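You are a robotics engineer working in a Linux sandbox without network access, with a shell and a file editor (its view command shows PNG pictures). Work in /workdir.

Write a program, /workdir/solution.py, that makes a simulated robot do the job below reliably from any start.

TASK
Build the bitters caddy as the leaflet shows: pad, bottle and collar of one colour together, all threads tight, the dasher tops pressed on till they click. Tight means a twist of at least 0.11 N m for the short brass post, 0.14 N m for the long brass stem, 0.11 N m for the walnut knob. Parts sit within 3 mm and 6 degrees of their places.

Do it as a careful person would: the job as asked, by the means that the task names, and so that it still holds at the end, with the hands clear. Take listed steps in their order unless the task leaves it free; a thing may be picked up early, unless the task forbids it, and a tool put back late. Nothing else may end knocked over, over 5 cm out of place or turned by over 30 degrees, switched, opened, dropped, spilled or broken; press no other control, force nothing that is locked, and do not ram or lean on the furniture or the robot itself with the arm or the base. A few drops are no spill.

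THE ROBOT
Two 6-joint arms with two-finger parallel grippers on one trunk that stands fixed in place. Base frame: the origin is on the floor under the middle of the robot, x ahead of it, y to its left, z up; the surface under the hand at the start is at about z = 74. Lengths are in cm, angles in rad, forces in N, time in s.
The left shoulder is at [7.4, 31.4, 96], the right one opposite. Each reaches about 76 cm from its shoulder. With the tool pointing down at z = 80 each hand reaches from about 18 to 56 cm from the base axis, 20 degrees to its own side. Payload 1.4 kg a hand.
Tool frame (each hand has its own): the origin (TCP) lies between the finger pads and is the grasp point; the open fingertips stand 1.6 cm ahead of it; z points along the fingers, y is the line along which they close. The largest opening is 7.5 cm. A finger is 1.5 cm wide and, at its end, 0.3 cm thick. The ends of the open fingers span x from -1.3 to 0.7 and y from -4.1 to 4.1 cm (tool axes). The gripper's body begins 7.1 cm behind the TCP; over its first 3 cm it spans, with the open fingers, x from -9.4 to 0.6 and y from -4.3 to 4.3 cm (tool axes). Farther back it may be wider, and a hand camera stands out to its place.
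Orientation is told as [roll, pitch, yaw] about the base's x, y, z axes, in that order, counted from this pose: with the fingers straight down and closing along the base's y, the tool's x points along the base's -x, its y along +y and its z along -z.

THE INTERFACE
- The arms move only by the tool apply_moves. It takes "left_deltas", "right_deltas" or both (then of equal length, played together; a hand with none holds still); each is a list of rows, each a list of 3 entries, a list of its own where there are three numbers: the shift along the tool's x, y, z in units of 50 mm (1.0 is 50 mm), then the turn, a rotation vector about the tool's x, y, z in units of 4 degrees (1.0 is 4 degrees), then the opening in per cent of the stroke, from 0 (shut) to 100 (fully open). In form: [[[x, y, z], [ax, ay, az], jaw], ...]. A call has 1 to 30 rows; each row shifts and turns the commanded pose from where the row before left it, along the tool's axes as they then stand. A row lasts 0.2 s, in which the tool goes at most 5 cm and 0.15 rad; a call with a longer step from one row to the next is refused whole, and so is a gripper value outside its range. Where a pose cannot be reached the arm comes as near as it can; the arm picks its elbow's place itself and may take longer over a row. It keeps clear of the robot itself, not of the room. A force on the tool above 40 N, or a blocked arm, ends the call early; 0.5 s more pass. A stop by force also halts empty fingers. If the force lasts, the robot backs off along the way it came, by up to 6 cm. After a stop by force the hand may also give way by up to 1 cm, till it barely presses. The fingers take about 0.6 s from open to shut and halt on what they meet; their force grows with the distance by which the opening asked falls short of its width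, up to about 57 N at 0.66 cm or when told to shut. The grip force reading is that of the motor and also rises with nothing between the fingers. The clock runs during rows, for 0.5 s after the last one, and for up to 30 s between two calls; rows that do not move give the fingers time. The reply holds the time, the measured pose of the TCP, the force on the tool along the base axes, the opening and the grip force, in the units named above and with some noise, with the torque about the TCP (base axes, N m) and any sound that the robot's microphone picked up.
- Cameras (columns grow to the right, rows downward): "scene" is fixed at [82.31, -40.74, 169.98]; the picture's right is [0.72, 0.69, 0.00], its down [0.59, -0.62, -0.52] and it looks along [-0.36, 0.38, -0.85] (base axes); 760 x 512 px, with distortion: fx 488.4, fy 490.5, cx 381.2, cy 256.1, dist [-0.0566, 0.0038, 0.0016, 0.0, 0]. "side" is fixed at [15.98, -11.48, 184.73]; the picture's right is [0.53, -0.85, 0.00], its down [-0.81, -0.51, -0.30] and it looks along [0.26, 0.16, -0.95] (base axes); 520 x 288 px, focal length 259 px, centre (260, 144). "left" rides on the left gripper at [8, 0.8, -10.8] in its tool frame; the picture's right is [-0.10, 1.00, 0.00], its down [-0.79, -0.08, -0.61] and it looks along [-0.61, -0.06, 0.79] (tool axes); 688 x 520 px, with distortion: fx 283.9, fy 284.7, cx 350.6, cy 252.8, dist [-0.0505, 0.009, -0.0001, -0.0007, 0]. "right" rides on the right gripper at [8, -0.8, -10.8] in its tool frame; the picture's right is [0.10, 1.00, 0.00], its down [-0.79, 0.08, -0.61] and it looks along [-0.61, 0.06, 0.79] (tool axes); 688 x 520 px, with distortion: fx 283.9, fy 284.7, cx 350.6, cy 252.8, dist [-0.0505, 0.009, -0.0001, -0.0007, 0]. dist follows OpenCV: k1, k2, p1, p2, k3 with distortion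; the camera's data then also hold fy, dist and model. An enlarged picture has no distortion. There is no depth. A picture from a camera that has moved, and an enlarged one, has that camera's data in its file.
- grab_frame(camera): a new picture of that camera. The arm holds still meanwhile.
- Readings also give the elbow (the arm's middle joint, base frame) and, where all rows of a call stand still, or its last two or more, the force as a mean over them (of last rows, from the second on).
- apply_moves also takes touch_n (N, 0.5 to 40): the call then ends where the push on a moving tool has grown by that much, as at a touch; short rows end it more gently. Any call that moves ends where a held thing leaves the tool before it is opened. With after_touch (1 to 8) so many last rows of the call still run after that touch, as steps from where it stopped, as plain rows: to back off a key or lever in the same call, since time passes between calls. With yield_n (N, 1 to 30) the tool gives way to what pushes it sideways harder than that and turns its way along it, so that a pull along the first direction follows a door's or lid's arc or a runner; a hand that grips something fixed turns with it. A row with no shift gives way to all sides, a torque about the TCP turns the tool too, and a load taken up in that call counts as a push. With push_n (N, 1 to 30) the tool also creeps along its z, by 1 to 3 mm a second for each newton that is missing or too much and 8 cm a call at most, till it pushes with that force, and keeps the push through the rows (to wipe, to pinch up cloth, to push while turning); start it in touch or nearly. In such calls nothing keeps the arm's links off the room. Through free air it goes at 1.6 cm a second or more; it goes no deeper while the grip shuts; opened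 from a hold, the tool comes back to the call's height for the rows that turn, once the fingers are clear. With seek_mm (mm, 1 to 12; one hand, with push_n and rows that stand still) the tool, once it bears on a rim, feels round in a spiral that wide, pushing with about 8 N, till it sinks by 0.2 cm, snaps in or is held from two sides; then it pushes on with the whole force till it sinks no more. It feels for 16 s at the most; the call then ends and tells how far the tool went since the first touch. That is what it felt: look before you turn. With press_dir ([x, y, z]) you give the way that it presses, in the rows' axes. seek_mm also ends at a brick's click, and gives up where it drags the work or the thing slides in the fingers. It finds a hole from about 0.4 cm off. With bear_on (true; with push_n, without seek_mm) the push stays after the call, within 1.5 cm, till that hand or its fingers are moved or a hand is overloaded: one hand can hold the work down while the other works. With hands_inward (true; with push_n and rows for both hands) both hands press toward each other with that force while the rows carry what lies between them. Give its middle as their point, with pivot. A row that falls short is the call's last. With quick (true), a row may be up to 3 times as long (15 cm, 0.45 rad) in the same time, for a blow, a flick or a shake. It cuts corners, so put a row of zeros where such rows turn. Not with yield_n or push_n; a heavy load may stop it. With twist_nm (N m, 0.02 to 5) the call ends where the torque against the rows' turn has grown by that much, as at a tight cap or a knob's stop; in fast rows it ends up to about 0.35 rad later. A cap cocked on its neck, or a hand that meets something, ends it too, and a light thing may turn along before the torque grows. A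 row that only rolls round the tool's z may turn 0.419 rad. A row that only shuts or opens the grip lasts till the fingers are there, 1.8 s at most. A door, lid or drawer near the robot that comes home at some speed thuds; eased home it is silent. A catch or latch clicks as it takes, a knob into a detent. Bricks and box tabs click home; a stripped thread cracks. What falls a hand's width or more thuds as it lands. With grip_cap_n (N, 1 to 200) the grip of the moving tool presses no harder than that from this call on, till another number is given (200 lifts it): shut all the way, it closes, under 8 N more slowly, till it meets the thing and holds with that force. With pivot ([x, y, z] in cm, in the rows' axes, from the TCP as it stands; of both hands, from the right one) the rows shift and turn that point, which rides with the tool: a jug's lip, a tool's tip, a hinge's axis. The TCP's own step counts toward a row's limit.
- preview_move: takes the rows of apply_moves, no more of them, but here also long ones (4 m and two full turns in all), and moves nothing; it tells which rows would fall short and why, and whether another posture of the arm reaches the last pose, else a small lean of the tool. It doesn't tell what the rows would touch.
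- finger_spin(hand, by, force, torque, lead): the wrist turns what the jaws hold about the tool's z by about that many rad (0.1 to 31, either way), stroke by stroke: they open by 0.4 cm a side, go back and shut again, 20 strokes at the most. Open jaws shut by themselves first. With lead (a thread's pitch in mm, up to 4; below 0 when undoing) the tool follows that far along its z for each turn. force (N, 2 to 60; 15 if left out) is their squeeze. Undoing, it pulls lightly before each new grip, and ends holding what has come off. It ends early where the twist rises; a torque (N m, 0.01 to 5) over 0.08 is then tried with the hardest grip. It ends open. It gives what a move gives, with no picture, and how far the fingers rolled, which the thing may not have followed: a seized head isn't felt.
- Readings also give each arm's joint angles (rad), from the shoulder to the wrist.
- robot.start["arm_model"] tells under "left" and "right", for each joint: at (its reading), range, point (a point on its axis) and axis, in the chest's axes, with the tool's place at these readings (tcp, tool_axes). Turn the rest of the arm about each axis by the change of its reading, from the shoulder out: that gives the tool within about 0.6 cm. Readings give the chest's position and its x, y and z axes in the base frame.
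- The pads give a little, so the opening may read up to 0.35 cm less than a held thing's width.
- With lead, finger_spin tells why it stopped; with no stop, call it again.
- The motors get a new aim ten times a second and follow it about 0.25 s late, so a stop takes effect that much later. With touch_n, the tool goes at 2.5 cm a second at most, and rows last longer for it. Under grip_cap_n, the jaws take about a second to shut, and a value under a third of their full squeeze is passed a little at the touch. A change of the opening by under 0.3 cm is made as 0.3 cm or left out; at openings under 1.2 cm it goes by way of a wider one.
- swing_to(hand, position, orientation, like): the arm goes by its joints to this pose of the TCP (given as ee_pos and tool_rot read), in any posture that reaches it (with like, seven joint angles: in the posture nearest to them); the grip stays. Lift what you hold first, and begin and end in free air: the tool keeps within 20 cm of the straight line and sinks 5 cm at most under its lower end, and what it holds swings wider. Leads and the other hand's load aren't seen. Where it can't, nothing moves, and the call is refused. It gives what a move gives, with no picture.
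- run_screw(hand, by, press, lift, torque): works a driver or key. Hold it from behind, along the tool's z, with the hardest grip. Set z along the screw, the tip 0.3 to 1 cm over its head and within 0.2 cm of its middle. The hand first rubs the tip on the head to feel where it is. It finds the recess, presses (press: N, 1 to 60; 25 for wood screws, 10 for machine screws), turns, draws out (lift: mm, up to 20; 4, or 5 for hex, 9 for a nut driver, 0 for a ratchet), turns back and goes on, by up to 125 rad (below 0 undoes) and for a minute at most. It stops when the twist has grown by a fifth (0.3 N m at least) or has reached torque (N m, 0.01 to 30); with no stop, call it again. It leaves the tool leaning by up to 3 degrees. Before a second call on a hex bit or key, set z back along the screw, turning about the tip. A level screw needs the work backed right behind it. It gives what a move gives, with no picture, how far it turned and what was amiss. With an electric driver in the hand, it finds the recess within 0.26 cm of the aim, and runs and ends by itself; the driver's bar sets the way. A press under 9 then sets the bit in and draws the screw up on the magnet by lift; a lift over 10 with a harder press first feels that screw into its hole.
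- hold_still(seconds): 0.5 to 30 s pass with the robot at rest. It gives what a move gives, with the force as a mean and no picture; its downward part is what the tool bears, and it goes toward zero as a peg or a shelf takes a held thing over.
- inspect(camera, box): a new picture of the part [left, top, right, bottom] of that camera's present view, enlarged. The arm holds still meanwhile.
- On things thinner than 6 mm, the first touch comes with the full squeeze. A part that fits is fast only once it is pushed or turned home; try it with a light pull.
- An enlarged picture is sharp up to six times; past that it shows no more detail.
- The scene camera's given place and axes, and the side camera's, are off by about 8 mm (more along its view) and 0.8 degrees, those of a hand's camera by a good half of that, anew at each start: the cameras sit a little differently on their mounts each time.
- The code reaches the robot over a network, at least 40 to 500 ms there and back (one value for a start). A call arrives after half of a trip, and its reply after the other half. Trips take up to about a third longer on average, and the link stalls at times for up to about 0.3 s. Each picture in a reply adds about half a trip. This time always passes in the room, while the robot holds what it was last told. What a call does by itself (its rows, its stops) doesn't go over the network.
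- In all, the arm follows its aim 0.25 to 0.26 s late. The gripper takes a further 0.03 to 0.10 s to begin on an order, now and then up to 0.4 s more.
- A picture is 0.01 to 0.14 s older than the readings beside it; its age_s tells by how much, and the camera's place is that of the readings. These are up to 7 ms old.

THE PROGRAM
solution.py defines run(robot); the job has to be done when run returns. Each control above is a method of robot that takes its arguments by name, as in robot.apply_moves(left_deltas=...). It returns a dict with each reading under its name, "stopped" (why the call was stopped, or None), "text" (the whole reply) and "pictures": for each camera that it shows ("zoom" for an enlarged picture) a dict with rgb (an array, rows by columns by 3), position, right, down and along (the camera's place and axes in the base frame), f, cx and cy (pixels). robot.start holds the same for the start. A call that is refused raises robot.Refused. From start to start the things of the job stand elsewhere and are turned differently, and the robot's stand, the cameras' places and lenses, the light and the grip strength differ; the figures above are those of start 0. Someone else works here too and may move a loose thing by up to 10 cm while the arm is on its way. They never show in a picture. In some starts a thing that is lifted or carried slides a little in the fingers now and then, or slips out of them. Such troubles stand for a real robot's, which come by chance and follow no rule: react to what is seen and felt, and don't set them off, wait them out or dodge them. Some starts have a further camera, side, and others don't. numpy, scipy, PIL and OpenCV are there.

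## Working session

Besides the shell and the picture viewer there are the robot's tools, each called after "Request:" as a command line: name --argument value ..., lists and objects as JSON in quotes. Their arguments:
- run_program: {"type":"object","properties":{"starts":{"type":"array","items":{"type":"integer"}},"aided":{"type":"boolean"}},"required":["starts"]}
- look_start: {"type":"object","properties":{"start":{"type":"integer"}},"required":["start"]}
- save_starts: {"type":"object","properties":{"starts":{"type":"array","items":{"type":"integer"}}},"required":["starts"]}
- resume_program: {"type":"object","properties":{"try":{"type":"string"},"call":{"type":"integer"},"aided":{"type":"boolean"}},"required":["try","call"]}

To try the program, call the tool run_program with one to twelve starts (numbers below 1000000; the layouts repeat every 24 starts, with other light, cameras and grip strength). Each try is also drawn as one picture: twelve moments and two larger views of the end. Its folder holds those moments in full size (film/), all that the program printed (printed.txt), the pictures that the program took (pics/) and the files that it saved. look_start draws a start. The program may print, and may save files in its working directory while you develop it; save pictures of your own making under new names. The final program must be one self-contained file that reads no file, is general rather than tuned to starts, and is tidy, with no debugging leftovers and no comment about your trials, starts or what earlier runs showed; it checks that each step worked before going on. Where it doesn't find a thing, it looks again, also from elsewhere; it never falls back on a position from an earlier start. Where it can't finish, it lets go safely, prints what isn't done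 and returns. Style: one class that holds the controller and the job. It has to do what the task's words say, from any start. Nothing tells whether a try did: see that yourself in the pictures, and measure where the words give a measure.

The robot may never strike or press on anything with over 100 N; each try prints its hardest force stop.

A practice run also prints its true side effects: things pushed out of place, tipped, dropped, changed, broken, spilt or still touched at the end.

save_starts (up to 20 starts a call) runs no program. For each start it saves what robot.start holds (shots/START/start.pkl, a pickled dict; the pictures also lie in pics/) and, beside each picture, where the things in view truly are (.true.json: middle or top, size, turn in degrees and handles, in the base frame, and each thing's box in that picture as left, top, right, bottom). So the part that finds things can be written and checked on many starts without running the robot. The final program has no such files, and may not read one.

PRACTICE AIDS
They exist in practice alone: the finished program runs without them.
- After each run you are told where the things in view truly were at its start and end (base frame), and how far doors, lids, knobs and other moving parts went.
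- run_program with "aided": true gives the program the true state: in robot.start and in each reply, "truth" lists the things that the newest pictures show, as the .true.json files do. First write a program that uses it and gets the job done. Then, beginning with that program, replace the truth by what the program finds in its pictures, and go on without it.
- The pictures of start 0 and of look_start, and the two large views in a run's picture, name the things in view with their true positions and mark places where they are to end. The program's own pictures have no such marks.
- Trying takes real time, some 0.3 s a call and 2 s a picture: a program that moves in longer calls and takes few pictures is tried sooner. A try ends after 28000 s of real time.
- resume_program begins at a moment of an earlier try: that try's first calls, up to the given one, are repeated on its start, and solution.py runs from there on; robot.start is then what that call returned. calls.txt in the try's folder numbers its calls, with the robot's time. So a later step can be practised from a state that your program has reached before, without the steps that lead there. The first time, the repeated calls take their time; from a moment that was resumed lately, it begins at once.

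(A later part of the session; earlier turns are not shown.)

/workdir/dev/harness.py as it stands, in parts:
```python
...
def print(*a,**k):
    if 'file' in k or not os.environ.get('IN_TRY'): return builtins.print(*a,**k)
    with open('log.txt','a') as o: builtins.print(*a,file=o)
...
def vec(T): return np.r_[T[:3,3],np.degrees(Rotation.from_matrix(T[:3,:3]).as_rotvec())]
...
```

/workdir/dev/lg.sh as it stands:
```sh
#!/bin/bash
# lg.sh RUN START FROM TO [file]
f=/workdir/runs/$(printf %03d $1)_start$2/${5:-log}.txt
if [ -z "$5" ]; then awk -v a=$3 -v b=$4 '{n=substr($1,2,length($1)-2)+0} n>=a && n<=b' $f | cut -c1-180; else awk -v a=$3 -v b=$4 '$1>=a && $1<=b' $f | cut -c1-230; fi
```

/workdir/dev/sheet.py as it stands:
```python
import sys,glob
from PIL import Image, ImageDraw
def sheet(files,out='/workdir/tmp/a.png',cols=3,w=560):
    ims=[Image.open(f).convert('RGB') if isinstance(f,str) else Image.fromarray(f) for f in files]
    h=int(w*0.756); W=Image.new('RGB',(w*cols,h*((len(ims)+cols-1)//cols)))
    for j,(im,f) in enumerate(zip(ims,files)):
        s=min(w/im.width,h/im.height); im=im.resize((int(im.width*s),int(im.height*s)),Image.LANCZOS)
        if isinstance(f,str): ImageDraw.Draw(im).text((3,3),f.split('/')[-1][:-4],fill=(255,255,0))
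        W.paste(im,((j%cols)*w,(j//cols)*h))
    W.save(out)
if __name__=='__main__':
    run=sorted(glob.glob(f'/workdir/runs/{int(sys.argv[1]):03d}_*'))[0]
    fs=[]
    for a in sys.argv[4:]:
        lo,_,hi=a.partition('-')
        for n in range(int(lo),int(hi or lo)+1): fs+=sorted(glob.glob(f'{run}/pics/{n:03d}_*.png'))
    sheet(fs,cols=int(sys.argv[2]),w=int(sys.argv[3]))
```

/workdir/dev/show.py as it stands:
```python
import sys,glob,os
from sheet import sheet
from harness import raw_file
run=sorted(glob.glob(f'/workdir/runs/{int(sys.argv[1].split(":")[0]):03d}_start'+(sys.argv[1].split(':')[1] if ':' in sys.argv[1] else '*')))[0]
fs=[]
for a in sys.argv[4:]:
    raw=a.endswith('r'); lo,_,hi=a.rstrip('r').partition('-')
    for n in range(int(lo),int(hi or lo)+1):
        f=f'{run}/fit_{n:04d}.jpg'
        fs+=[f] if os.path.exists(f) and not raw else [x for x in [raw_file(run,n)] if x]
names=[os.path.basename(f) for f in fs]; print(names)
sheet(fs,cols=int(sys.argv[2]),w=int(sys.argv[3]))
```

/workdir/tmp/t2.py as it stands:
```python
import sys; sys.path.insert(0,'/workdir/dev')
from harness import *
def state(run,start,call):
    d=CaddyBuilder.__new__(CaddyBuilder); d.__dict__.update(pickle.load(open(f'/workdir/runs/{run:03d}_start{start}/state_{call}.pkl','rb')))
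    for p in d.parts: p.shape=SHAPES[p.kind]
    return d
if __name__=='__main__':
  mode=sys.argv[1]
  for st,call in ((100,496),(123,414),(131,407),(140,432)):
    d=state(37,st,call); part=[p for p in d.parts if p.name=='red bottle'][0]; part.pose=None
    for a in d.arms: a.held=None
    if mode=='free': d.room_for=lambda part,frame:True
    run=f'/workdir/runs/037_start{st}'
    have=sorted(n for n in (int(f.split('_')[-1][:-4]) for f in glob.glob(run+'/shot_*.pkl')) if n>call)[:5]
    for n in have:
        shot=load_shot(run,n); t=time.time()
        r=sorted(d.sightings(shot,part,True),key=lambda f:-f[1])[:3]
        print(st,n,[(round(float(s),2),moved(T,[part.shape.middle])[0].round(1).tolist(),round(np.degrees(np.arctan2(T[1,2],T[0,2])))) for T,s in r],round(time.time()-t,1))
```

Request:
run_program --starts '[100,102,113,123,131,140]'

```text
start 100: the program ran to its end; ended at 4805 s after 2226 calls; force stops 0; side effects: none; picture: runs/038_start100/film.png
truly, at the start (base frame, cm): marble caddy base middle [51.1, 9.6, 75.4], turned -35.0 degrees; walnut gallery plate middle [59.2, -22.7, 75.4], turned -87.0 degrees; orange bitters bottle middle [61.3, 43.3, 79.9], turned -90.0 degrees; orange neck collar middle [52.8, 49.5, 75.0], turned -90.0 degrees; red bitters bottle middle [61.3, 55.7, 79.9], turned -90.0 degrees; red neck collar middle [52.8, 37.1, 75.0], turned -90.0 degrees; green bitters bottle middle [61.3, 37.1, 79.9], turned -90.0 degrees; green neck collar middle [52.8, 55.7, 75.0], turned -90.0 degrees; blue bitters bottle middle [61.3, 49.5, 79.9], turned -90.0 degrees; blue neck collar middle [54.3, 42.0, 75.0], turned 1.0 degrees; short brass post middle [58.4, -34.7, 77.6], turned -87.0 degrees; long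 brass stem middle [63.9, -34.4, 78.4], turned -87.0 degrees; walnut knob middle [48.0, -35.9, 75.8], turned -87.0 degrees; steel dasher top middle [45.3, 49.5, 76.0], turned -90.0 degrees; steel dasher top middle [45.3, 40.2, 76.0], turned -90.0 degrees; steel dasher top middle [34.4, -26.9, 75.5], turned 122.0 degrees
truly, at the end (base frame, cm): marble caddy base middle [32.7, 0.9, 75.4], turned -43.0 degrees; walnut gallery plate middle [32.7, 0.9, 80.5], turned -44.0 degrees; orange bitters bottle middle [26.9, 0.9, 80.6], turned -122.0 degrees; orange neck collar middle [53.4, 47.8, 75.0], turned -68.0 degrees; red bitters bottle middle [32.9, -4.8, 80.6], turned 134.0 degrees; red neck collar middle [52.8, 37.1, 75.0], turned -90.0 degrees; green bitters bottle middle [38.4, 1.1, 80.6], turned -135.0 degrees; green neck collar middle [53.1, 56.6, 75.0], turned -97.0 degrees; blue bitters bottle middle [32.5, 6.7, 80.6], turned -154.0 degrees; blue neck collar middle [55.6, 39.2, 75.0], turned 7.0 degrees; short brass post middle [32.7, 0.9, 79.1], turned 14.0 degrees; long brass stem middle [32.7, 0.9, 85.3], turned -118.0 degrees; walnut knob middle [47.9, -35.9, 75.8], turned -87.0 degrees; steel dasher top middle [45.3, 49.5, 76.0], turned -90.0 degrees; steel dasher top middle [44.8, 40.0, 76.0], turned -88.0 degrees; steel dasher top middle [34.8, -26.6, 75.5], turned 122.0 degrees
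Giving up: too many setbacks
Not done: blue collar, green collar, red collar, orange collar, dasher, dasher, dasher, dasher, knob

start 102: the program ran to its end; ended at 4019 s after 1779 calls; force stops 0; side effects: none; picture: runs/038_start102/film.png
truly, at the start (base frame, cm): marble caddy base middle [50.7, 13.5, 75.4], turned -80.0 degrees; walnut gallery plate middle [58.3, -26.1, 75.4], turned -90.0 degrees; orange bitters bottle middle [61.3, 38.3, 79.9], turned -90.0 degrees; orange neck collar middle [51.1, 44.2, 75.0], turned -91.0 degrees; red bitters bottle middle [61.3, 50.7, 79.9], turned -90.0 degrees; red neck collar middle [48.0, 31.4, 75.0], turned 52.0 degrees; green bitters bottle middle [61.3, 32.1, 79.9], turned -90.0 degrees; green neck collar middle [52.8, 50.7, 75.0], turned -90.0 degrees; blue bitters bottle middle [57.9, 45.0, 79.9], turned -79.0 degrees; blue neck collar middle [46.3, 39.6, 75.0], turned 174.0 degrees; short brass post middle [53.9, -38.0, 75.4], turned 62.0 degrees; long brass stem middle [62.3, -38.1, 78.4], turned -90.0 degrees; walnut knob middle [46.3, -38.6, 75.8], turned -90.0 degrees; steel dasher top middle [45.3, 44.5, 76.0], turned -90.0 degrees; steel dasher top middle [46.9, 49.1, 76.0], turned 155.0 degrees; steel dasher top middle [35.5, -21.6, 75.5], turned 117.0 degrees
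truly, at the end (base frame, cm): marble caddy base middle [32.7, 0.3, 75.4], turned -45.0 degrees; walnut gallery plate middle [32.6, 0.3, 80.5], turned -46.0 degrees; orange bitters bottle middle [26.8, 0.3, 80.6], turned -122.0 degrees; orange neck collar middle [26.7, 0.4, 83.9], turned -134.0 degrees; red bitters bottle middle [32.6, -5.5, 80.6], turned 108.0 degrees; red neck collar middle [32.7, -5.4, 83.9], turned -81.0 degrees; green bitters bottle middle [38.4, 0.3, 80.6], turned -130.0 degrees; green neck collar middle [38.4, 0.3, 83.9], turned 49.0 degrees; blue bitters bottle middle [32.6, 6.0, 80.6], turned -136.0 degrees; blue neck collar middle [32.5, 6.1, 84.0], turned 143.0 degrees; short brass post middle [32.7, 0.3, 79.1], turned 66.0 degrees; long brass stem middle [32.7, 0.3, 85.3], turned -144.0 degrees; walnut knob middle [32.7, 0.3, 89.7], turned 46.0 degrees; steel dasher top middle [26.8, 0.3, 86.3], turned -178.0 degrees; steel dasher top middle [32.6, -5.5, 86.3], turned 160.0 degrees; steel dasher top middle [38.4, 0.3, 86.3], turned 71.0 degrees
The caddy is built.

start 113: the program ran to its end; ended at 3483 s after 1461 calls; force stops 0; side effects: none; picture: runs/038_start113/film.png
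truly, at the start (base frame, cm): marble caddy base middle [45.9, 16.6, 75.4], turned -168.0 degrees; walnut gallery plate middle [58.1, -14.8, 75.4], turned -91.0 degrees; orange bitters bottle middle [61.4, 48.1, 79.9], turned -89.0 degrees; orange neck collar middle [50.3, 55.2, 75.0], turned -34.0 degrees; red bitters bottle middle [61.3, 60.5, 79.9], turned -89.0 degrees; red neck collar middle [53.0, 41.9, 75.0], turned -89.0 degrees; green bitters bottle middle [61.5, 41.9, 79.9], turned -89.0 degrees; green neck collar middle [52.8, 60.4, 75.0], turned -89.0 degrees; blue bitters bottle middle [61.4, 54.3, 79.9], turned -89.0 degrees; blue neck collar middle [52.9, 48.1, 75.0], turned -89.0 degrees; short brass post middle [58.0, -27.6, 75.4], turned 119.0 degrees; long brass stem middle [61.9, -26.8, 78.4], turned -91.0 degrees; walnut knob middle [45.9, -27.1, 75.8], turned -91.0 degrees; steel dasher top middle [45.4, 54.2, 76.0], turned -89.0 degrees; steel dasher top middle [45.5, 44.9, 76.0], turned -89.0 degrees; steel dasher top middle [43.4, -10.3, 76.0], turned 63.0 degrees
truly, at the end (base frame, cm): marble caddy base middle [31.8, 1.4, 75.4], turned -140.0 degrees; walnut gallery plate middle [31.8, 1.3, 80.5], turned -51.0 degrees; orange bitters bottle middle [32.3, 7.1, 80.6], turned -114.0 degrees; orange neck collar middle [32.2, 7.1, 83.9], turned -69.0 degrees; red bitters bottle middle [26.1, 2.0, 80.6], turned 160.0 degrees; red neck collar middle [26.0, 2.0, 83.9], turned -178.0 degrees; green bitters bottle middle [31.3, -4.4, 80.6], turned -147.0 degrees; green neck collar middle [31.3, -4.4, 83.9], turned 178.0 degrees; blue bitters bottle middle [37.5, 0.8, 80.6], turned -141.0 degrees; blue neck collar middle [37.6, 0.9, 83.9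], turned -138.0 degrees; short brass post middle [31.8, 1.4, 79.1], turned -151.0 degrees; long brass stem middle [31.8, 1.4, 85.3], turned 156.0 degrees; walnut knob middle [31.8, 1.4, 89.7], turned 31.0 degrees; steel dasher top middle [32.3, 7.1, 86.3], turned -110.0 degrees; steel dasher top middle [26.1, 2.0, 86.3], turned -178.0 degrees; steel dasher top middle [31.3, -4.4, 86.3], turned 59.0 degrees
The caddy is built.

start 123: the program ran to its end; ended at 3260 s after 1459 calls; force stops 0; side effects: none; picture: runs/038_start123/film.png
truly, at the start (base frame, cm): marble caddy base middle [52.1, 3.4, 75.4], turned 119.0 degrees; walnut gallery plate middle [58.6, -30.4, 75.4], turned -90.0 degrees; orange bitters bottle middle [61.3, 33.3, 79.9], turned -90.0 degrees; orange neck collar middle [52.8, 39.5, 75.0], turned -90.0 degrees; red bitters bottle middle [61.3, 45.7, 79.9], turned -90.0 degrees; red neck collar middle [55.8, 25.8, 75.0], turned -118.0 degrees; green bitters bottle middle [61.3, 27.1, 79.9], turned -90.0 degrees; green neck collar middle [52.8, 45.7, 75.0], turned -90.0 degrees; blue bitters bottle middle [61.3, 39.5, 79.9], turned -90.0 degrees; blue neck collar middle [50.7, 32.3, 75.0], turned -166.0 degrees; short brass post middle [52.8, -42.3, 75.4], turned 56.0 degrees; long brass stem middle [62.6, -42.4, 78.4], turned -90.0 degrees; walnut knob middle [46.6, -42.9, 75.8], turned -90.0 degrees; steel dasher top middle [46.3, 44.8, 76.0], turned -50.0 degrees; steel dasher top middle [45.3, 30.2, 76.0], turned -90.0 degrees; steel dasher top middle [45.8, -24.2, 76.0], turned -116.0 degrees
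truly, at the end (base frame, cm): marble caddy base middle [30.1, 1.4, 75.4], turned 137.0 degrees; walnut gallery plate middle [30.0, 1.4, 80.5], turned -45.0 degrees; orange bitters bottle middle [35.9, 1.6, 80.6], turned -134.0 degrees; orange neck collar middle [35.9, 1.7, 83.9], turned -122.0 degrees; red bitters bottle middle [29.8, 7.2, 80.6], turned -150.0 degrees; red neck collar middle [29.8, 7.2, 83.9], turned -142.0 degrees; green bitters bottle middle [24.3, 1.2, 80.6], turned -149.0 degrees; green neck collar middle [24.3, 1.3, 83.9], turned -147.0 degrees; blue bitters bottle middle [30.2, -4.4, 80.6], turned -170.0 degrees; blue neck collar middle [30.2, -4.3, 83.9], turned 155.0 degrees; short brass post middle [30.1, 1.4, 79.1], turned 68.0 degrees; long brass stem middle [30.1, 1.4, 85.3], turned 21.0 degrees; walnut knob middle [30.1, 1.4, 89.7], turned 54.0 degrees; steel dasher top middle [29.8, 7.2, 86.3], turned -89.0 degrees; steel dasher top middle [35.9, 1.6, 86.3], turned -56.0 degrees; steel dasher top middle [30.2, -4.4, 86.3], turned -98.0 degrees
The caddy is built.

start 131: the program ran to its end; ended at 3438 s after 1456 calls; force stops 0; side effects: none; picture: runs/038_start131/film.png
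truly, at the start (base frame, cm): marble caddy base middle [43.9, 11.5, 75.4], turned -28.0 degrees; walnut gallery plate middle [58.3, -26.1, 75.4], turned -90.0 degrees; orange bitters bottle middle [61.3, 38.3, 79.9], turned -90.0 degrees; orange neck collar middle [47.9, 41.9, 75.0], turned 14.0 degrees; red bitters bottle middle [61.3, 50.7, 79.9], turned -90.0 degrees; red neck collar middle [50.4, 31.8, 75.0], turned -57.0 degrees; green bitters bottle middle [61.3, 32.1, 79.9], turned -90.0 degrees; green neck collar middle [52.8, 50.7, 75.0], turned -90.0 degrees; blue bitters bottle middle [61.3, 44.5, 79.9], turned -90.0 degrees; blue neck collar middle [52.8, 38.3, 75.0], turned -90.0 degrees; short brass post middle [56.8, -38.1, 77.6], turned -90.0 degrees; long brass stem middle [62.3, -38.1, 78.4], turned -90.0 degrees; walnut knob middle [46.3, -38.6, 75.8], turned -90.0 degrees; steel dasher top middle [43.9, 49.7, 76.0], turned 113.0 degrees; steel dasher top middle [45.3, 35.2, 76.0], turned -90.0 degrees; steel dasher top middle [44.3, -24.2, 76.0], turned 101.0 degrees
truly, at the end (base frame, cm): marble caddy base middle [32.1, 0.4, 75.4], turned -43.0 degrees; walnut gallery plate middle [32.0, 0.4, 80.5], turned -44.0 degrees; orange bitters bottle middle [26.3, 0.3, 80.6], turned 134.0 degrees; orange neck collar middle [26.3, 0.3, 83.9], turned -65.0 degrees; red bitters bottle middle [32.2, -5.4, 80.6], turned 151.0 degrees; red neck collar middle [32.2, -5.3, 83.9], turned -44.0 degrees; green bitters bottle middle [37.8, 0.7, 80.6], turned -133.0 degrees; green neck collar middle [37.8, 0.7, 83.9], turned -144.0 degrees; blue bitters bottle middle [31.8, 6.2, 80.6], turned -151.0 degrees; blue neck collar middle [31.8, 6.3, 83.9],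 turned -62.0 degrees; short brass post middle [32.1, 0.4, 79.1], turned -46.0 degrees; long brass stem middle [32.1, 0.4, 85.3], turned 112.0 degrees; walnut knob middle [32.1, 0.4, 89.7], turned 61.0 degrees; steel dasher top middle [32.2, -5.4, 86.3], turned -39.0 degrees; steel dasher top middle [26.3, 0.3, 86.3], turned -121.0 degrees; steel dasher top middle [31.8, 6.2, 86.3], turned 56.0 degrees
The caddy is built.

start 140: the program ran to its end; ended at 3628 s after 2119 calls; force stops 0; side effects: none; picture: runs/038_start140/film.png
truly, at the start (base frame, cm): marble caddy base middle [54.1, 1.4, 75.4], turned -34.0 degrees; walnut gallery plate middle [58.9, -29.4, 75.4], turned -94.0 degrees; orange bitters bottle middle [61.3, 33.3, 79.9], turned -90.0 degrees; orange neck collar middle [52.8, 39.5, 75.0], turned -90.0 degrees; red bitters bottle middle [61.3, 45.7, 79.9], turned -90.0 degrees; red neck collar middle [50.9, 25.8, 75.0], turned -95.0 degrees; green bitters bottle middle [61.3, 27.1, 79.9], turned -90.0 degrees; green neck collar middle [52.8, 45.7, 75.0], turned -90.0 degrees; blue bitters bottle middle [61.3, 39.5, 79.9], turned -90.0 degrees; blue neck collar middle [49.5, 30.9, 75.0], turned 93.0 degrees; short brass post middle [48.9, -24.9, 75.4], turned 118.0 degrees; long brass stem middle [61.1, -42.8, 78.4], turned -93.0 degrees; walnut knob middle [45.1, -42.6, 75.8], turned -93.0 degrees; steel dasher top middle [29.8, 44.6, 75.5], turned -174.0 degrees; steel dasher top middle [45.3, 30.2, 76.0], turned -90.0 degrees; steel dasher top middle [35.1, -26.4, 75.5], turned 57.0 degrees
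truly, at the end (base frame, cm): marble caddy base middle [31.5, 0.2, 75.4], turned -44.0 degrees; walnut gallery plate middle [31.5, 0.1, 80.5], turned -45.0 degrees; orange bitters bottle middle [25.6, 0.1, 80.6], turned 165.0 degrees; orange neck collar middle [53.2, 37.0, 75.0], turned -95.0 degrees; red bitters bottle middle [31.5, -5.6, 80.6], turned -5.0 degrees; red neck collar middle [50.9, 25.8, 75.0], turned -95.0 degrees; green bitters bottle middle [37.3, 0.3, 80.6], turned -133.0 degrees; green neck collar middle [51.4, 46.4, 75.0], turned -123.0 degrees; blue bitters bottle middle [31.4, 5.9, 80.6], turned -144.0 degrees; blue neck collar middle [49.6, 29.8, 75.0], turned 93.0 degrees; short brass post middle [31.5, 0.2, 79.1], turned 54.0 degrees; long brass stem middle [31.5, 0.2, 85.3], turned -43.0 degrees; walnut knob middle [45.0, -42.6, 75.8], turned -93.0 degrees; steel dasher top middle [29.8, 44.6, 75.5], turned -174.0 degrees; steel dasher top middle [45.3, 30.2, 76.0], turned -90.0 degrees; steel dasher top middle [35.1, -26.4, 75.5], turned 57.0 degrees
Giving up: too many setbacks
Not done: blue collar, green collar, red collar, orange collar, dasher, dasher, dasher, dasher, knob
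```

```bash
cd /workdir; for s in 100 140 102 113 123 131; do echo "--- $s"; grep "SETBACK\|TIGHT\|STOPPED" runs/038_start$s/log.txt | grep -v "TEST DROP" | cut -c1-120; done; grep -n "=====" runs/038_start100/log.txt runs/038_start140/log.txt | grep done
```

```text
--- 100
[538] SETBACK the fingers missed the orange bottle
[759] SETBACK the brass stem isn't where it was
[821] SETBACK the brass stem isn't where it was
[847]   TIGHT WAY -0.47
[873] SETBACK the brass stem isn't where it was
[915]   TIGHT WAY -0.61
[1217] SETBACK the blue collar isn't to be found
[1343] SETBACK the blue collar isn't to be found
[1469] SETBACK the blue collar isn't to be found
[1595] SETBACK the blue collar isn't to be found
[1721] SETBACK the blue collar isn't to be found
[1847] SETBACK the blue collar isn't to be found
[1973] SETBACK the blue collar isn't to be found
[2099] SETBACK the blue collar isn't to be found
[2225] SETBACK the blue collar isn't to be found
--- 140
[984] SETBACK the blue collar isn't to be found
[1110] SETBACK the blue collar isn't to be found
[1236] SETBACK the blue collar isn't to be found
[1362] SETBACK the blue collar isn't to be found
[1488] SETBACK the blue collar isn't to be found
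[1614] SETBACK the blue collar isn't to be found
[1740] SETBACK the blue collar isn't to be found
[1866] SETBACK the blue collar isn't to be found
[1992] SETBACK the blue collar isn't to be found
[2118] SETBACK the blue collar isn't to be found
--- 102
[128]   TIGHT WAY -1.51
[141]   TIGHT WAY -1.32
[411] SETBACK the hand can't get at the red bottle
[427] SETBACK something is in the hand's way
[751] SETBACK the brass stem isn't where it was
[771]   TIGHT WAY -0.32
[781]   TIGHT WAY -0.39
[807] SETBACK the brass stem isn't where it was
[858] SETBACK the brass stem isn't where it was
[885]   TIGHT WAY -1.78
[911] SETBACK the brass stem isn't where it was
[963] SETBACK the brass stem isn't where it was
[1577] SETBACK the knob hasn't caught its thread
--- 113
[117] SETBACK the hand can't get at the brass post
[161]   TIGHT WAY -0.8
[522] STOPPED stopped in row 12 (left hand): the held thing left the tool; the commanded pose is now the measured one
[522] SETBACK stopped in row 12 (left hand): the held thing left the tool; the commanded pose is now the measured one
[895] SETBACK the green collar isn't where it was
[1150] SETBACK the dasher isn't where it was
--- 123
[150]   TIGHT WAY -1.51
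[163]   TIGHT WAY -1.38
[650] SETBACK the brass stem isn't where it was
[675]   TIGHT WAY -0.6
--- 131
[138]   TIGHT WAY -1.37
[738] SETBACK the brass stem hasn't caught its thread
[869] SETBACK the blue collar isn't where it was
runs/038_start100/log.txt:109:[282] ===== brass post done t=717 cpu=57
runs/038_start100/log.txt:136:[343] ===== blue bottle done t=873 cpu=60
runs/038_start100/log.txt:161:[399] ===== green bottle done t=1006 cpu=63
runs/038_start100/log.txt:207:[501] ===== red bottle done t=1260 cpu=71
runs/038_start100/log.txt:260:[615] ===== orange bottle done t=1536 cpu=80
runs/038_start100/log.txt:285:[673] ===== plate done t=1680 cpu=84
runs/038_start100/log.txt:441:[1066] ===== brass stem done t=2720 cpu=123
runs/038_start140/log.txt:109:[285] ===== brass post done t=626 cpu=71
runs/038_start140/log.txt:137:[338] ===== blue bottle done t=730 cpu=74
runs/038_start140/log.txt:162:[395] ===== green bottle done t=844 cpu=77
runs/038_start140/log.txt:206:[495] ===== red bottle done t=1050 cpu=85
runs/038_start140/log.txt:246:[591] ===== orange bottle done t=1247 cpu=94
runs/038_start140/log.txt:271:[650] ===== plate done t=1372 cpu=97
runs/038_start140/log.txt:365:[857] ===== brass stem done t=1821 cpu=119
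```

```bash
cd /workdir; dev/lg.sh 38 100 1066 1105; echo; grep -n "collar" runs/038_start140/log.txt | head -30 | cut -c1-150; dev/lg.sh 38 140 857 870; cd dev; python3 show.py 38:100 3 600 1068-1100 | cut -c1-300
```

```text
[1066]     caddy True 0.41 [-0.04 -0.07 -0.23 -0.22 -0.09 -0.17]
[1066]     saw brass stem True 1.01 [ 0.01 -0.04  0.11  0.41  0.45  0.24]
[1066]   confirm [ 0.04 -0.02  0.11 -0.01  0.61  0.24]
[1066] ===== brass stem done t=2720 cpu=123
[1066] install blue collar
[1069]   hold [55.2 41.9 75.4] tilt 15 q [-0.23  1.09  1.05  0.75  1.65  0.25]
[1072]     saw blue collar True 0.99 [-0.09 -3.    0.69  0.78  0.77 -0.36]
[1072]     saw red collar True 0.95 [ 2.21  1.97  0.1   0.25 -0.36 -0.36]
[1072]   hold [55.1 39.  76.1] tilt 15 q [-0.17  1.06  1.09  0.75  1.54 -0.2 ]
[1075]     saw blue collar True 1.04 [ 0.    0.01  0.02  0.71 -0.06  0.77]
[1075]   hold [55.1 39.  76.1] tilt 15 q [-0.17  1.06  1.1   0.74  1.56 -0.19]
[1081]     saw blue collar True 0.92 [-0.05  0.14 -0.02  0.26  0.14  1.44]
[1089] SETBACK TEST DROP blue collar 3 0
[1089] ===== before regain t=2778 cpu=124
[1091] install blue collar
[1094]   recognise blue collar None
[1096]   recognise blue collar None
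[1098]   recognise blue collar None
[1100]   recognise blue collar None
[1102]   recognise blue collar None
[1104]   recognise blue collar None

12:[85]   recognise blue collar [49.2 31.  73.9  0.   0.3 -0.8]
13:[85]   recognise green collar [52.4 45.9 74.2 -0.1  0.1 -0.4]
14:[85]   recognise red collar [50.7 25.9 73.8  0.1  0.4 -0.4]
15:[85]   recognise orange collar [52.5 39.7 74.   0.1  0.  -0.2]
40:[134]     saw blue collar True 0.86 [-0.62 -0.21  0.08  0.27 -0.01 -0.17]
41:[134]     saw green collar True 0.95 [-0.48 -0.38 -0.49  0.21 -0.07 -0.  ]
42:[134]     saw red collar True 0.93 [-0.41  0.91  0.09 -0.08 -0.05  0.07]
43:[134]     saw orange collar True 0.98 [-0.63 -0.11 -0.06  0.49 -0.27 -0.08]
121:[308]   recognise blue collar None
175:[419]   recognise orange collar [52.9 36.7 74.   0.   0.5 -1. ]
178:[423]     saw green collar True 0.89 [-0.98  0.7   0.66 -0.07  0.05 -0.37]
179:[423]     saw orange collar True 1.19 [-0.19 -0.1   0.21  0.02  0.5   0.03]
187:[445]     saw green collar True 1.04 [ 0.29  0.88 -0.01  0.3   0.12  0.17]
218:[520]     saw red collar True 1.19 [ 0.14 -1.24  0.36  0.44  0.31 -0.09]
219:[520]     saw orange collar True 1.05 [-0.07  0.25  0.16 -0.24  0.21 -0.05]
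227:[541]     saw green collar True 1.04 [ 0.01  0.04 -0.03  0.18  0.15  0.14]
296:[713]     saw green collar False 0.52 [0. 0. 0. 0. 0. 0.]
297:[713]     saw red collar False 0.54 [0. 0. 0. 0. 0. 0.]
298:[713]     saw orange collar True 0.9 [-0.56  0.47  0.05 -0.96 -0.1   0.53]
366:[857] install blue collar
367:[861]   recognise blue collar None
368:[863]   recognise blue collar None
369:[865]   recognise blue collar None
370:[867]   recognise blue collar None
371:[869]   recognise blue collar None
372:[871]   recognise blue collar None
373:[873]   recognise blue collar None
374:[875]   recognise blue collar None
375:[877]   recognise blue collar None
376:[879]   recognise blue collar None
[857]     caddy True 0.4 [-0.25  0.12 -0.12  0.55 -0.01 -0.22]
[857]     saw brass stem True 1.01 [ 0.03 -0.   -0.02 -0.01  0.34 -0.2 ]
[857]   confirm [ 0.02  0.02 -0.02 -0.24  0.23 -0.2 ]
[857] ===== brass stem done t=1821 cpu=119
[857] install blue collar
[861]   recognise blue collar None
[863]   recognise blue collar None
[865]   recognise blue collar None
[867]   recognise blue collar None
[869]   recognise blue collar None
['fit_1072.jpg', 'fit_1075.jpg', 'fit_1081.jpg', '1164_zoom.png', '1166_zoom.png', '1168_zoom.png', '1170_zoom.png']
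```

View /workdir/tmp/a.png

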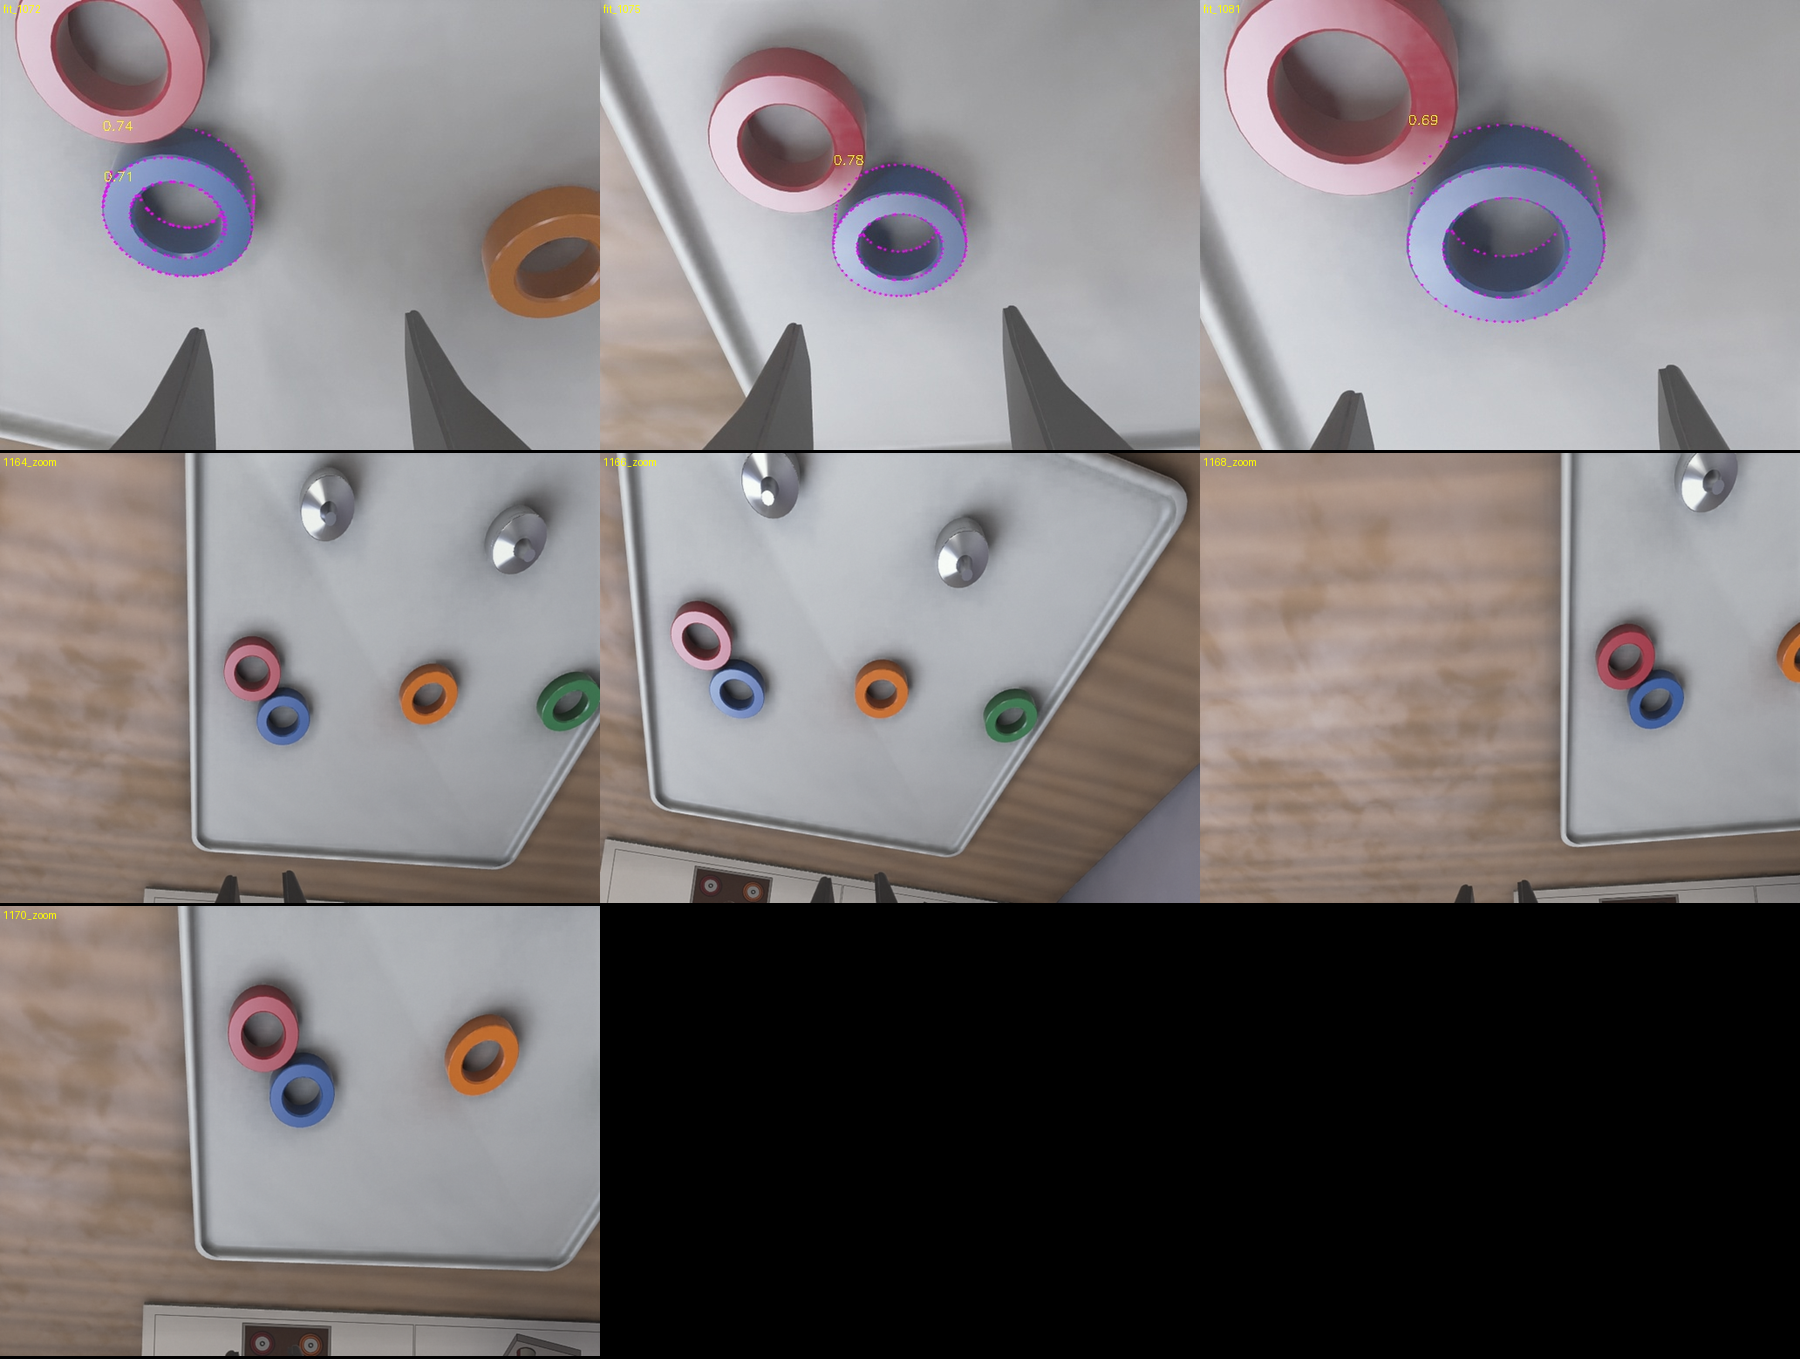

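```bash
cd /workdir; dev/lg.sh 38 140 85 165; dev/lg.sh 38 140 300 310;  python3 - <<'E'
import sys; sys.path.insert(0,'/workdir/tmp')
from t2 import *
d=state(38,140,857)
for p in d.parts: print(p.name,None if p.pose is None else vec(p.pose).round(1),p.on)
E
cd dev; python3 show.py 38:140 3 600 134 308 861-867 | cut -c1-300
```

```text
[85]   recognise plate [ 58.3 -30.   74.2  -0.    0.3  86. ]
[85]   recognise blue bottle [60.9 39.7 74.5  0.5 -0.4 -0.4]
[85]   recognise green bottle [61.9 27.2 73.6  0.  -0.7 -0.3]
[85]   recognise red bottle [61.2 45.9 74.1  0.5 -0.   2. ]
[85]   recognise orange bottle [61.  33.4 74.4  0.3 -0.4  1.4]
[85]   recognise brass stem [ 60.6 -43.8  73.9  -0.9   0.7  -0.9]
[85]   recognise blue collar [49.2 31.  73.9  0.   0.3 -0.8]
[85]   recognise green collar [52.4 45.9 74.2 -0.1  0.1 -0.4]
[85]   recognise red collar [50.7 25.9 73.8  0.1  0.4 -0.4]
[85]   recognise orange collar [52.5 39.7 74.   0.1  0.  -0.2]
[85]   recognise knob [ 44.3 -43.4  74.   -0.4   0.3  -0.8]
[85]   recognise brass post [ 50.  -28.2  74.9 -89.9  53.2  89.9]
[85]   recognise dasher [ 34.7 -27.   73.3   0.2  -0.4   2.4]
[85]   recognise dasher [45.  30.3 74.   0.3  0.2  0.2]
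[85]   recognise dasher [29.2 44.6 73.5 -0.1  0.1  1.6]
[85]   recognise dasher None
[85] ===== surveyed t=147 cpu=59
[85] install brass post
[87]   hold [ 48.8 -25.9  76.1] tilt 0 q [0.01 0.88 1.44 0.76 1.56 1.1 ]
[90]     saw brass post True 0.93 [-0.35  0.11  0.09 -0.93 -0.51 -0.02]
[90]   hold [ 48.4 -25.8  76.2] tilt 1 q [0.01 0.86 1.48 0.73 1.57 1.11]
[93]     saw brass post True 0.89 [-0.08  0.07  0.11 -1.02 -0.62 -0.04]
[102] SETBACK TEST DROP brass post 3 0
[102] ===== before regain t=210 cpu=61
[104] install brass post
[107]   recognise brass post [ 49.8 -27.9  75.  -90.2  52.8  90.3]
[108]   hold [ 48.6 -25.7  76.3] tilt 0 q [0.01 0.88 1.45 0.76 1.56 1.1 ]
[111]     saw brass post True 0.84 [-0.36  0.06  0.15 -0.67 -0.4  -0.28]
[111]   hold [ 48.2 -25.6  76.4] tilt 1 q [0.02 0.85 1.48 0.74 1.57 1.11]
[114]     saw brass post True 0.89 [ 0.13 -0.18 -0.25 -0.11 -0.09  0.06]
[121]     held 0.79 [ 0.15 -0.03 -0.28  0.   -0.78  0.12] grasp [ -2.4  -0.    1.  126.6   0.1 127.9]
[126]   set down [ 0.09 -0.17 -0.03 -0.13  0.14 -0.32] [0.02, -0.03, 0.0]
[130]   hold [ 31.  -19.2  75.9] tilt 42 q [ 0.12  0.37  2.49  0.12  0.83 -1.39]
[134]     saw brass post True 0.93 [-0.28  0.28 -0.32  0.28  0.02 -0.42]
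[134]     saw blue collar True 0.86 [-0.62 -0.21  0.08  0.27 -0.01 -0.17]
[134]     saw green collar True 0.95 [-0.48 -0.38 -0.49  0.21 -0.07 -0.  ]
[134]     saw red collar True 0.93 [-0.41  0.91  0.09 -0.08 -0.05  0.07]
[134]     saw orange collar True 0.98 [-0.63 -0.11 -0.06  0.49 -0.27 -0.08]
[134]     saw dasher True 0.89 [ 3.26  0.56 -0.06 -0.08  0.04  0.01]
[134]   hold [ 30.7 -18.9  75.6] tilt 42 q [ 0.13  0.38  2.51  0.08  0.83 -1.37]
[137]     saw brass post True 0.83 [-0.01 -0.01  0.09 -0.03 -0.03  0.07]
[143]     held 0.8 [-0.14 -0.02 -0.18  0.08  0.13  0.06] grasp [  -1.9   -0.     2.8 -164.3   -0.3  -73.1]
[148]   set down [-0.05 -0.08  0.2  -0.4   0.1  -0.21] [-0.05, -0.08, -0.04]
[152]   hold [ 25.  -24.   77.7] tilt 0 q [ 0.44  0.21  2.51  0.36  1.56 -0.58]
[156]     saw brass post True 1.06 [ 0.15  0.08 -0.28 -0.61  0.74 -2.66]
[156]   hold [ 25.2 -23.8  77.4] tilt 1 q [ 0.44  0.25  2.48  0.36  1.56 -0.53]
[159]     saw brass post True 0.96 [-0.02  0.08  0.06  0.06 -0.08  4.21]
[303] SETBACK TEST DROP blue bottle 3 0
[303] ===== before regain t=662 cpu=72
[305] install blue bottle
[308]   recognise blue bottle [60.1 39.1 74.6  0.1  0.3 -1.1]
[308]   recognise blue collar None
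[309]   hold [59.7 39.  85.1] tilt 31 q [-0.17  0.87  1.14  0.61  1.59  0.11]
base [ 30.9   0.1  74.    0.1   0.2 -43.7] True
brass post [ 31.    0.1  76.    0.1   0.2 -43.5] True
blue bottle [ 30.8   5.9  75.2   0.    0.2 -58.7] True
green bottle [ 36.7   0.2  75.2   0.1   0.2 -43.8] True
red bottle [31.1 -5.7 75.2  0.2  0.1 31.3] True
orange bottle [25.2 -0.1 75.2  0.2  0.  91.2] True
plate [ 31.1   0.   79.5   0.3  -0.1 135.7] True
brass stem [ 31.    0.   81.4   0.1   0.2 -43.9] True
blue collar None False
green collar [51.2 47.2 74.3  0.5  0.3 -0.4] False
red collar [50.5 25.5 74.2  0.5  0.6 -0.4] False
orange collar [52.1 37.3 74.4 -1.1  1.1 -0.5] False
dasher [ 34.7 -27.   73.3   0.2  -0.4   2.4] False
dasher [48.3 30.8 73.9  0.2  0.2  0.2] False
dasher [29.1 44.8 74.   1.   0.4  1.3] False
dasher None False
knob [ 44.3 -43.4  74.   -0.4   0.3  -0.8] False
['fit_0134.jpg', '353_zoom.png', '925_zoom.png', '927_zoom.png', '930_zoom.png', '932_zoom.png']
```

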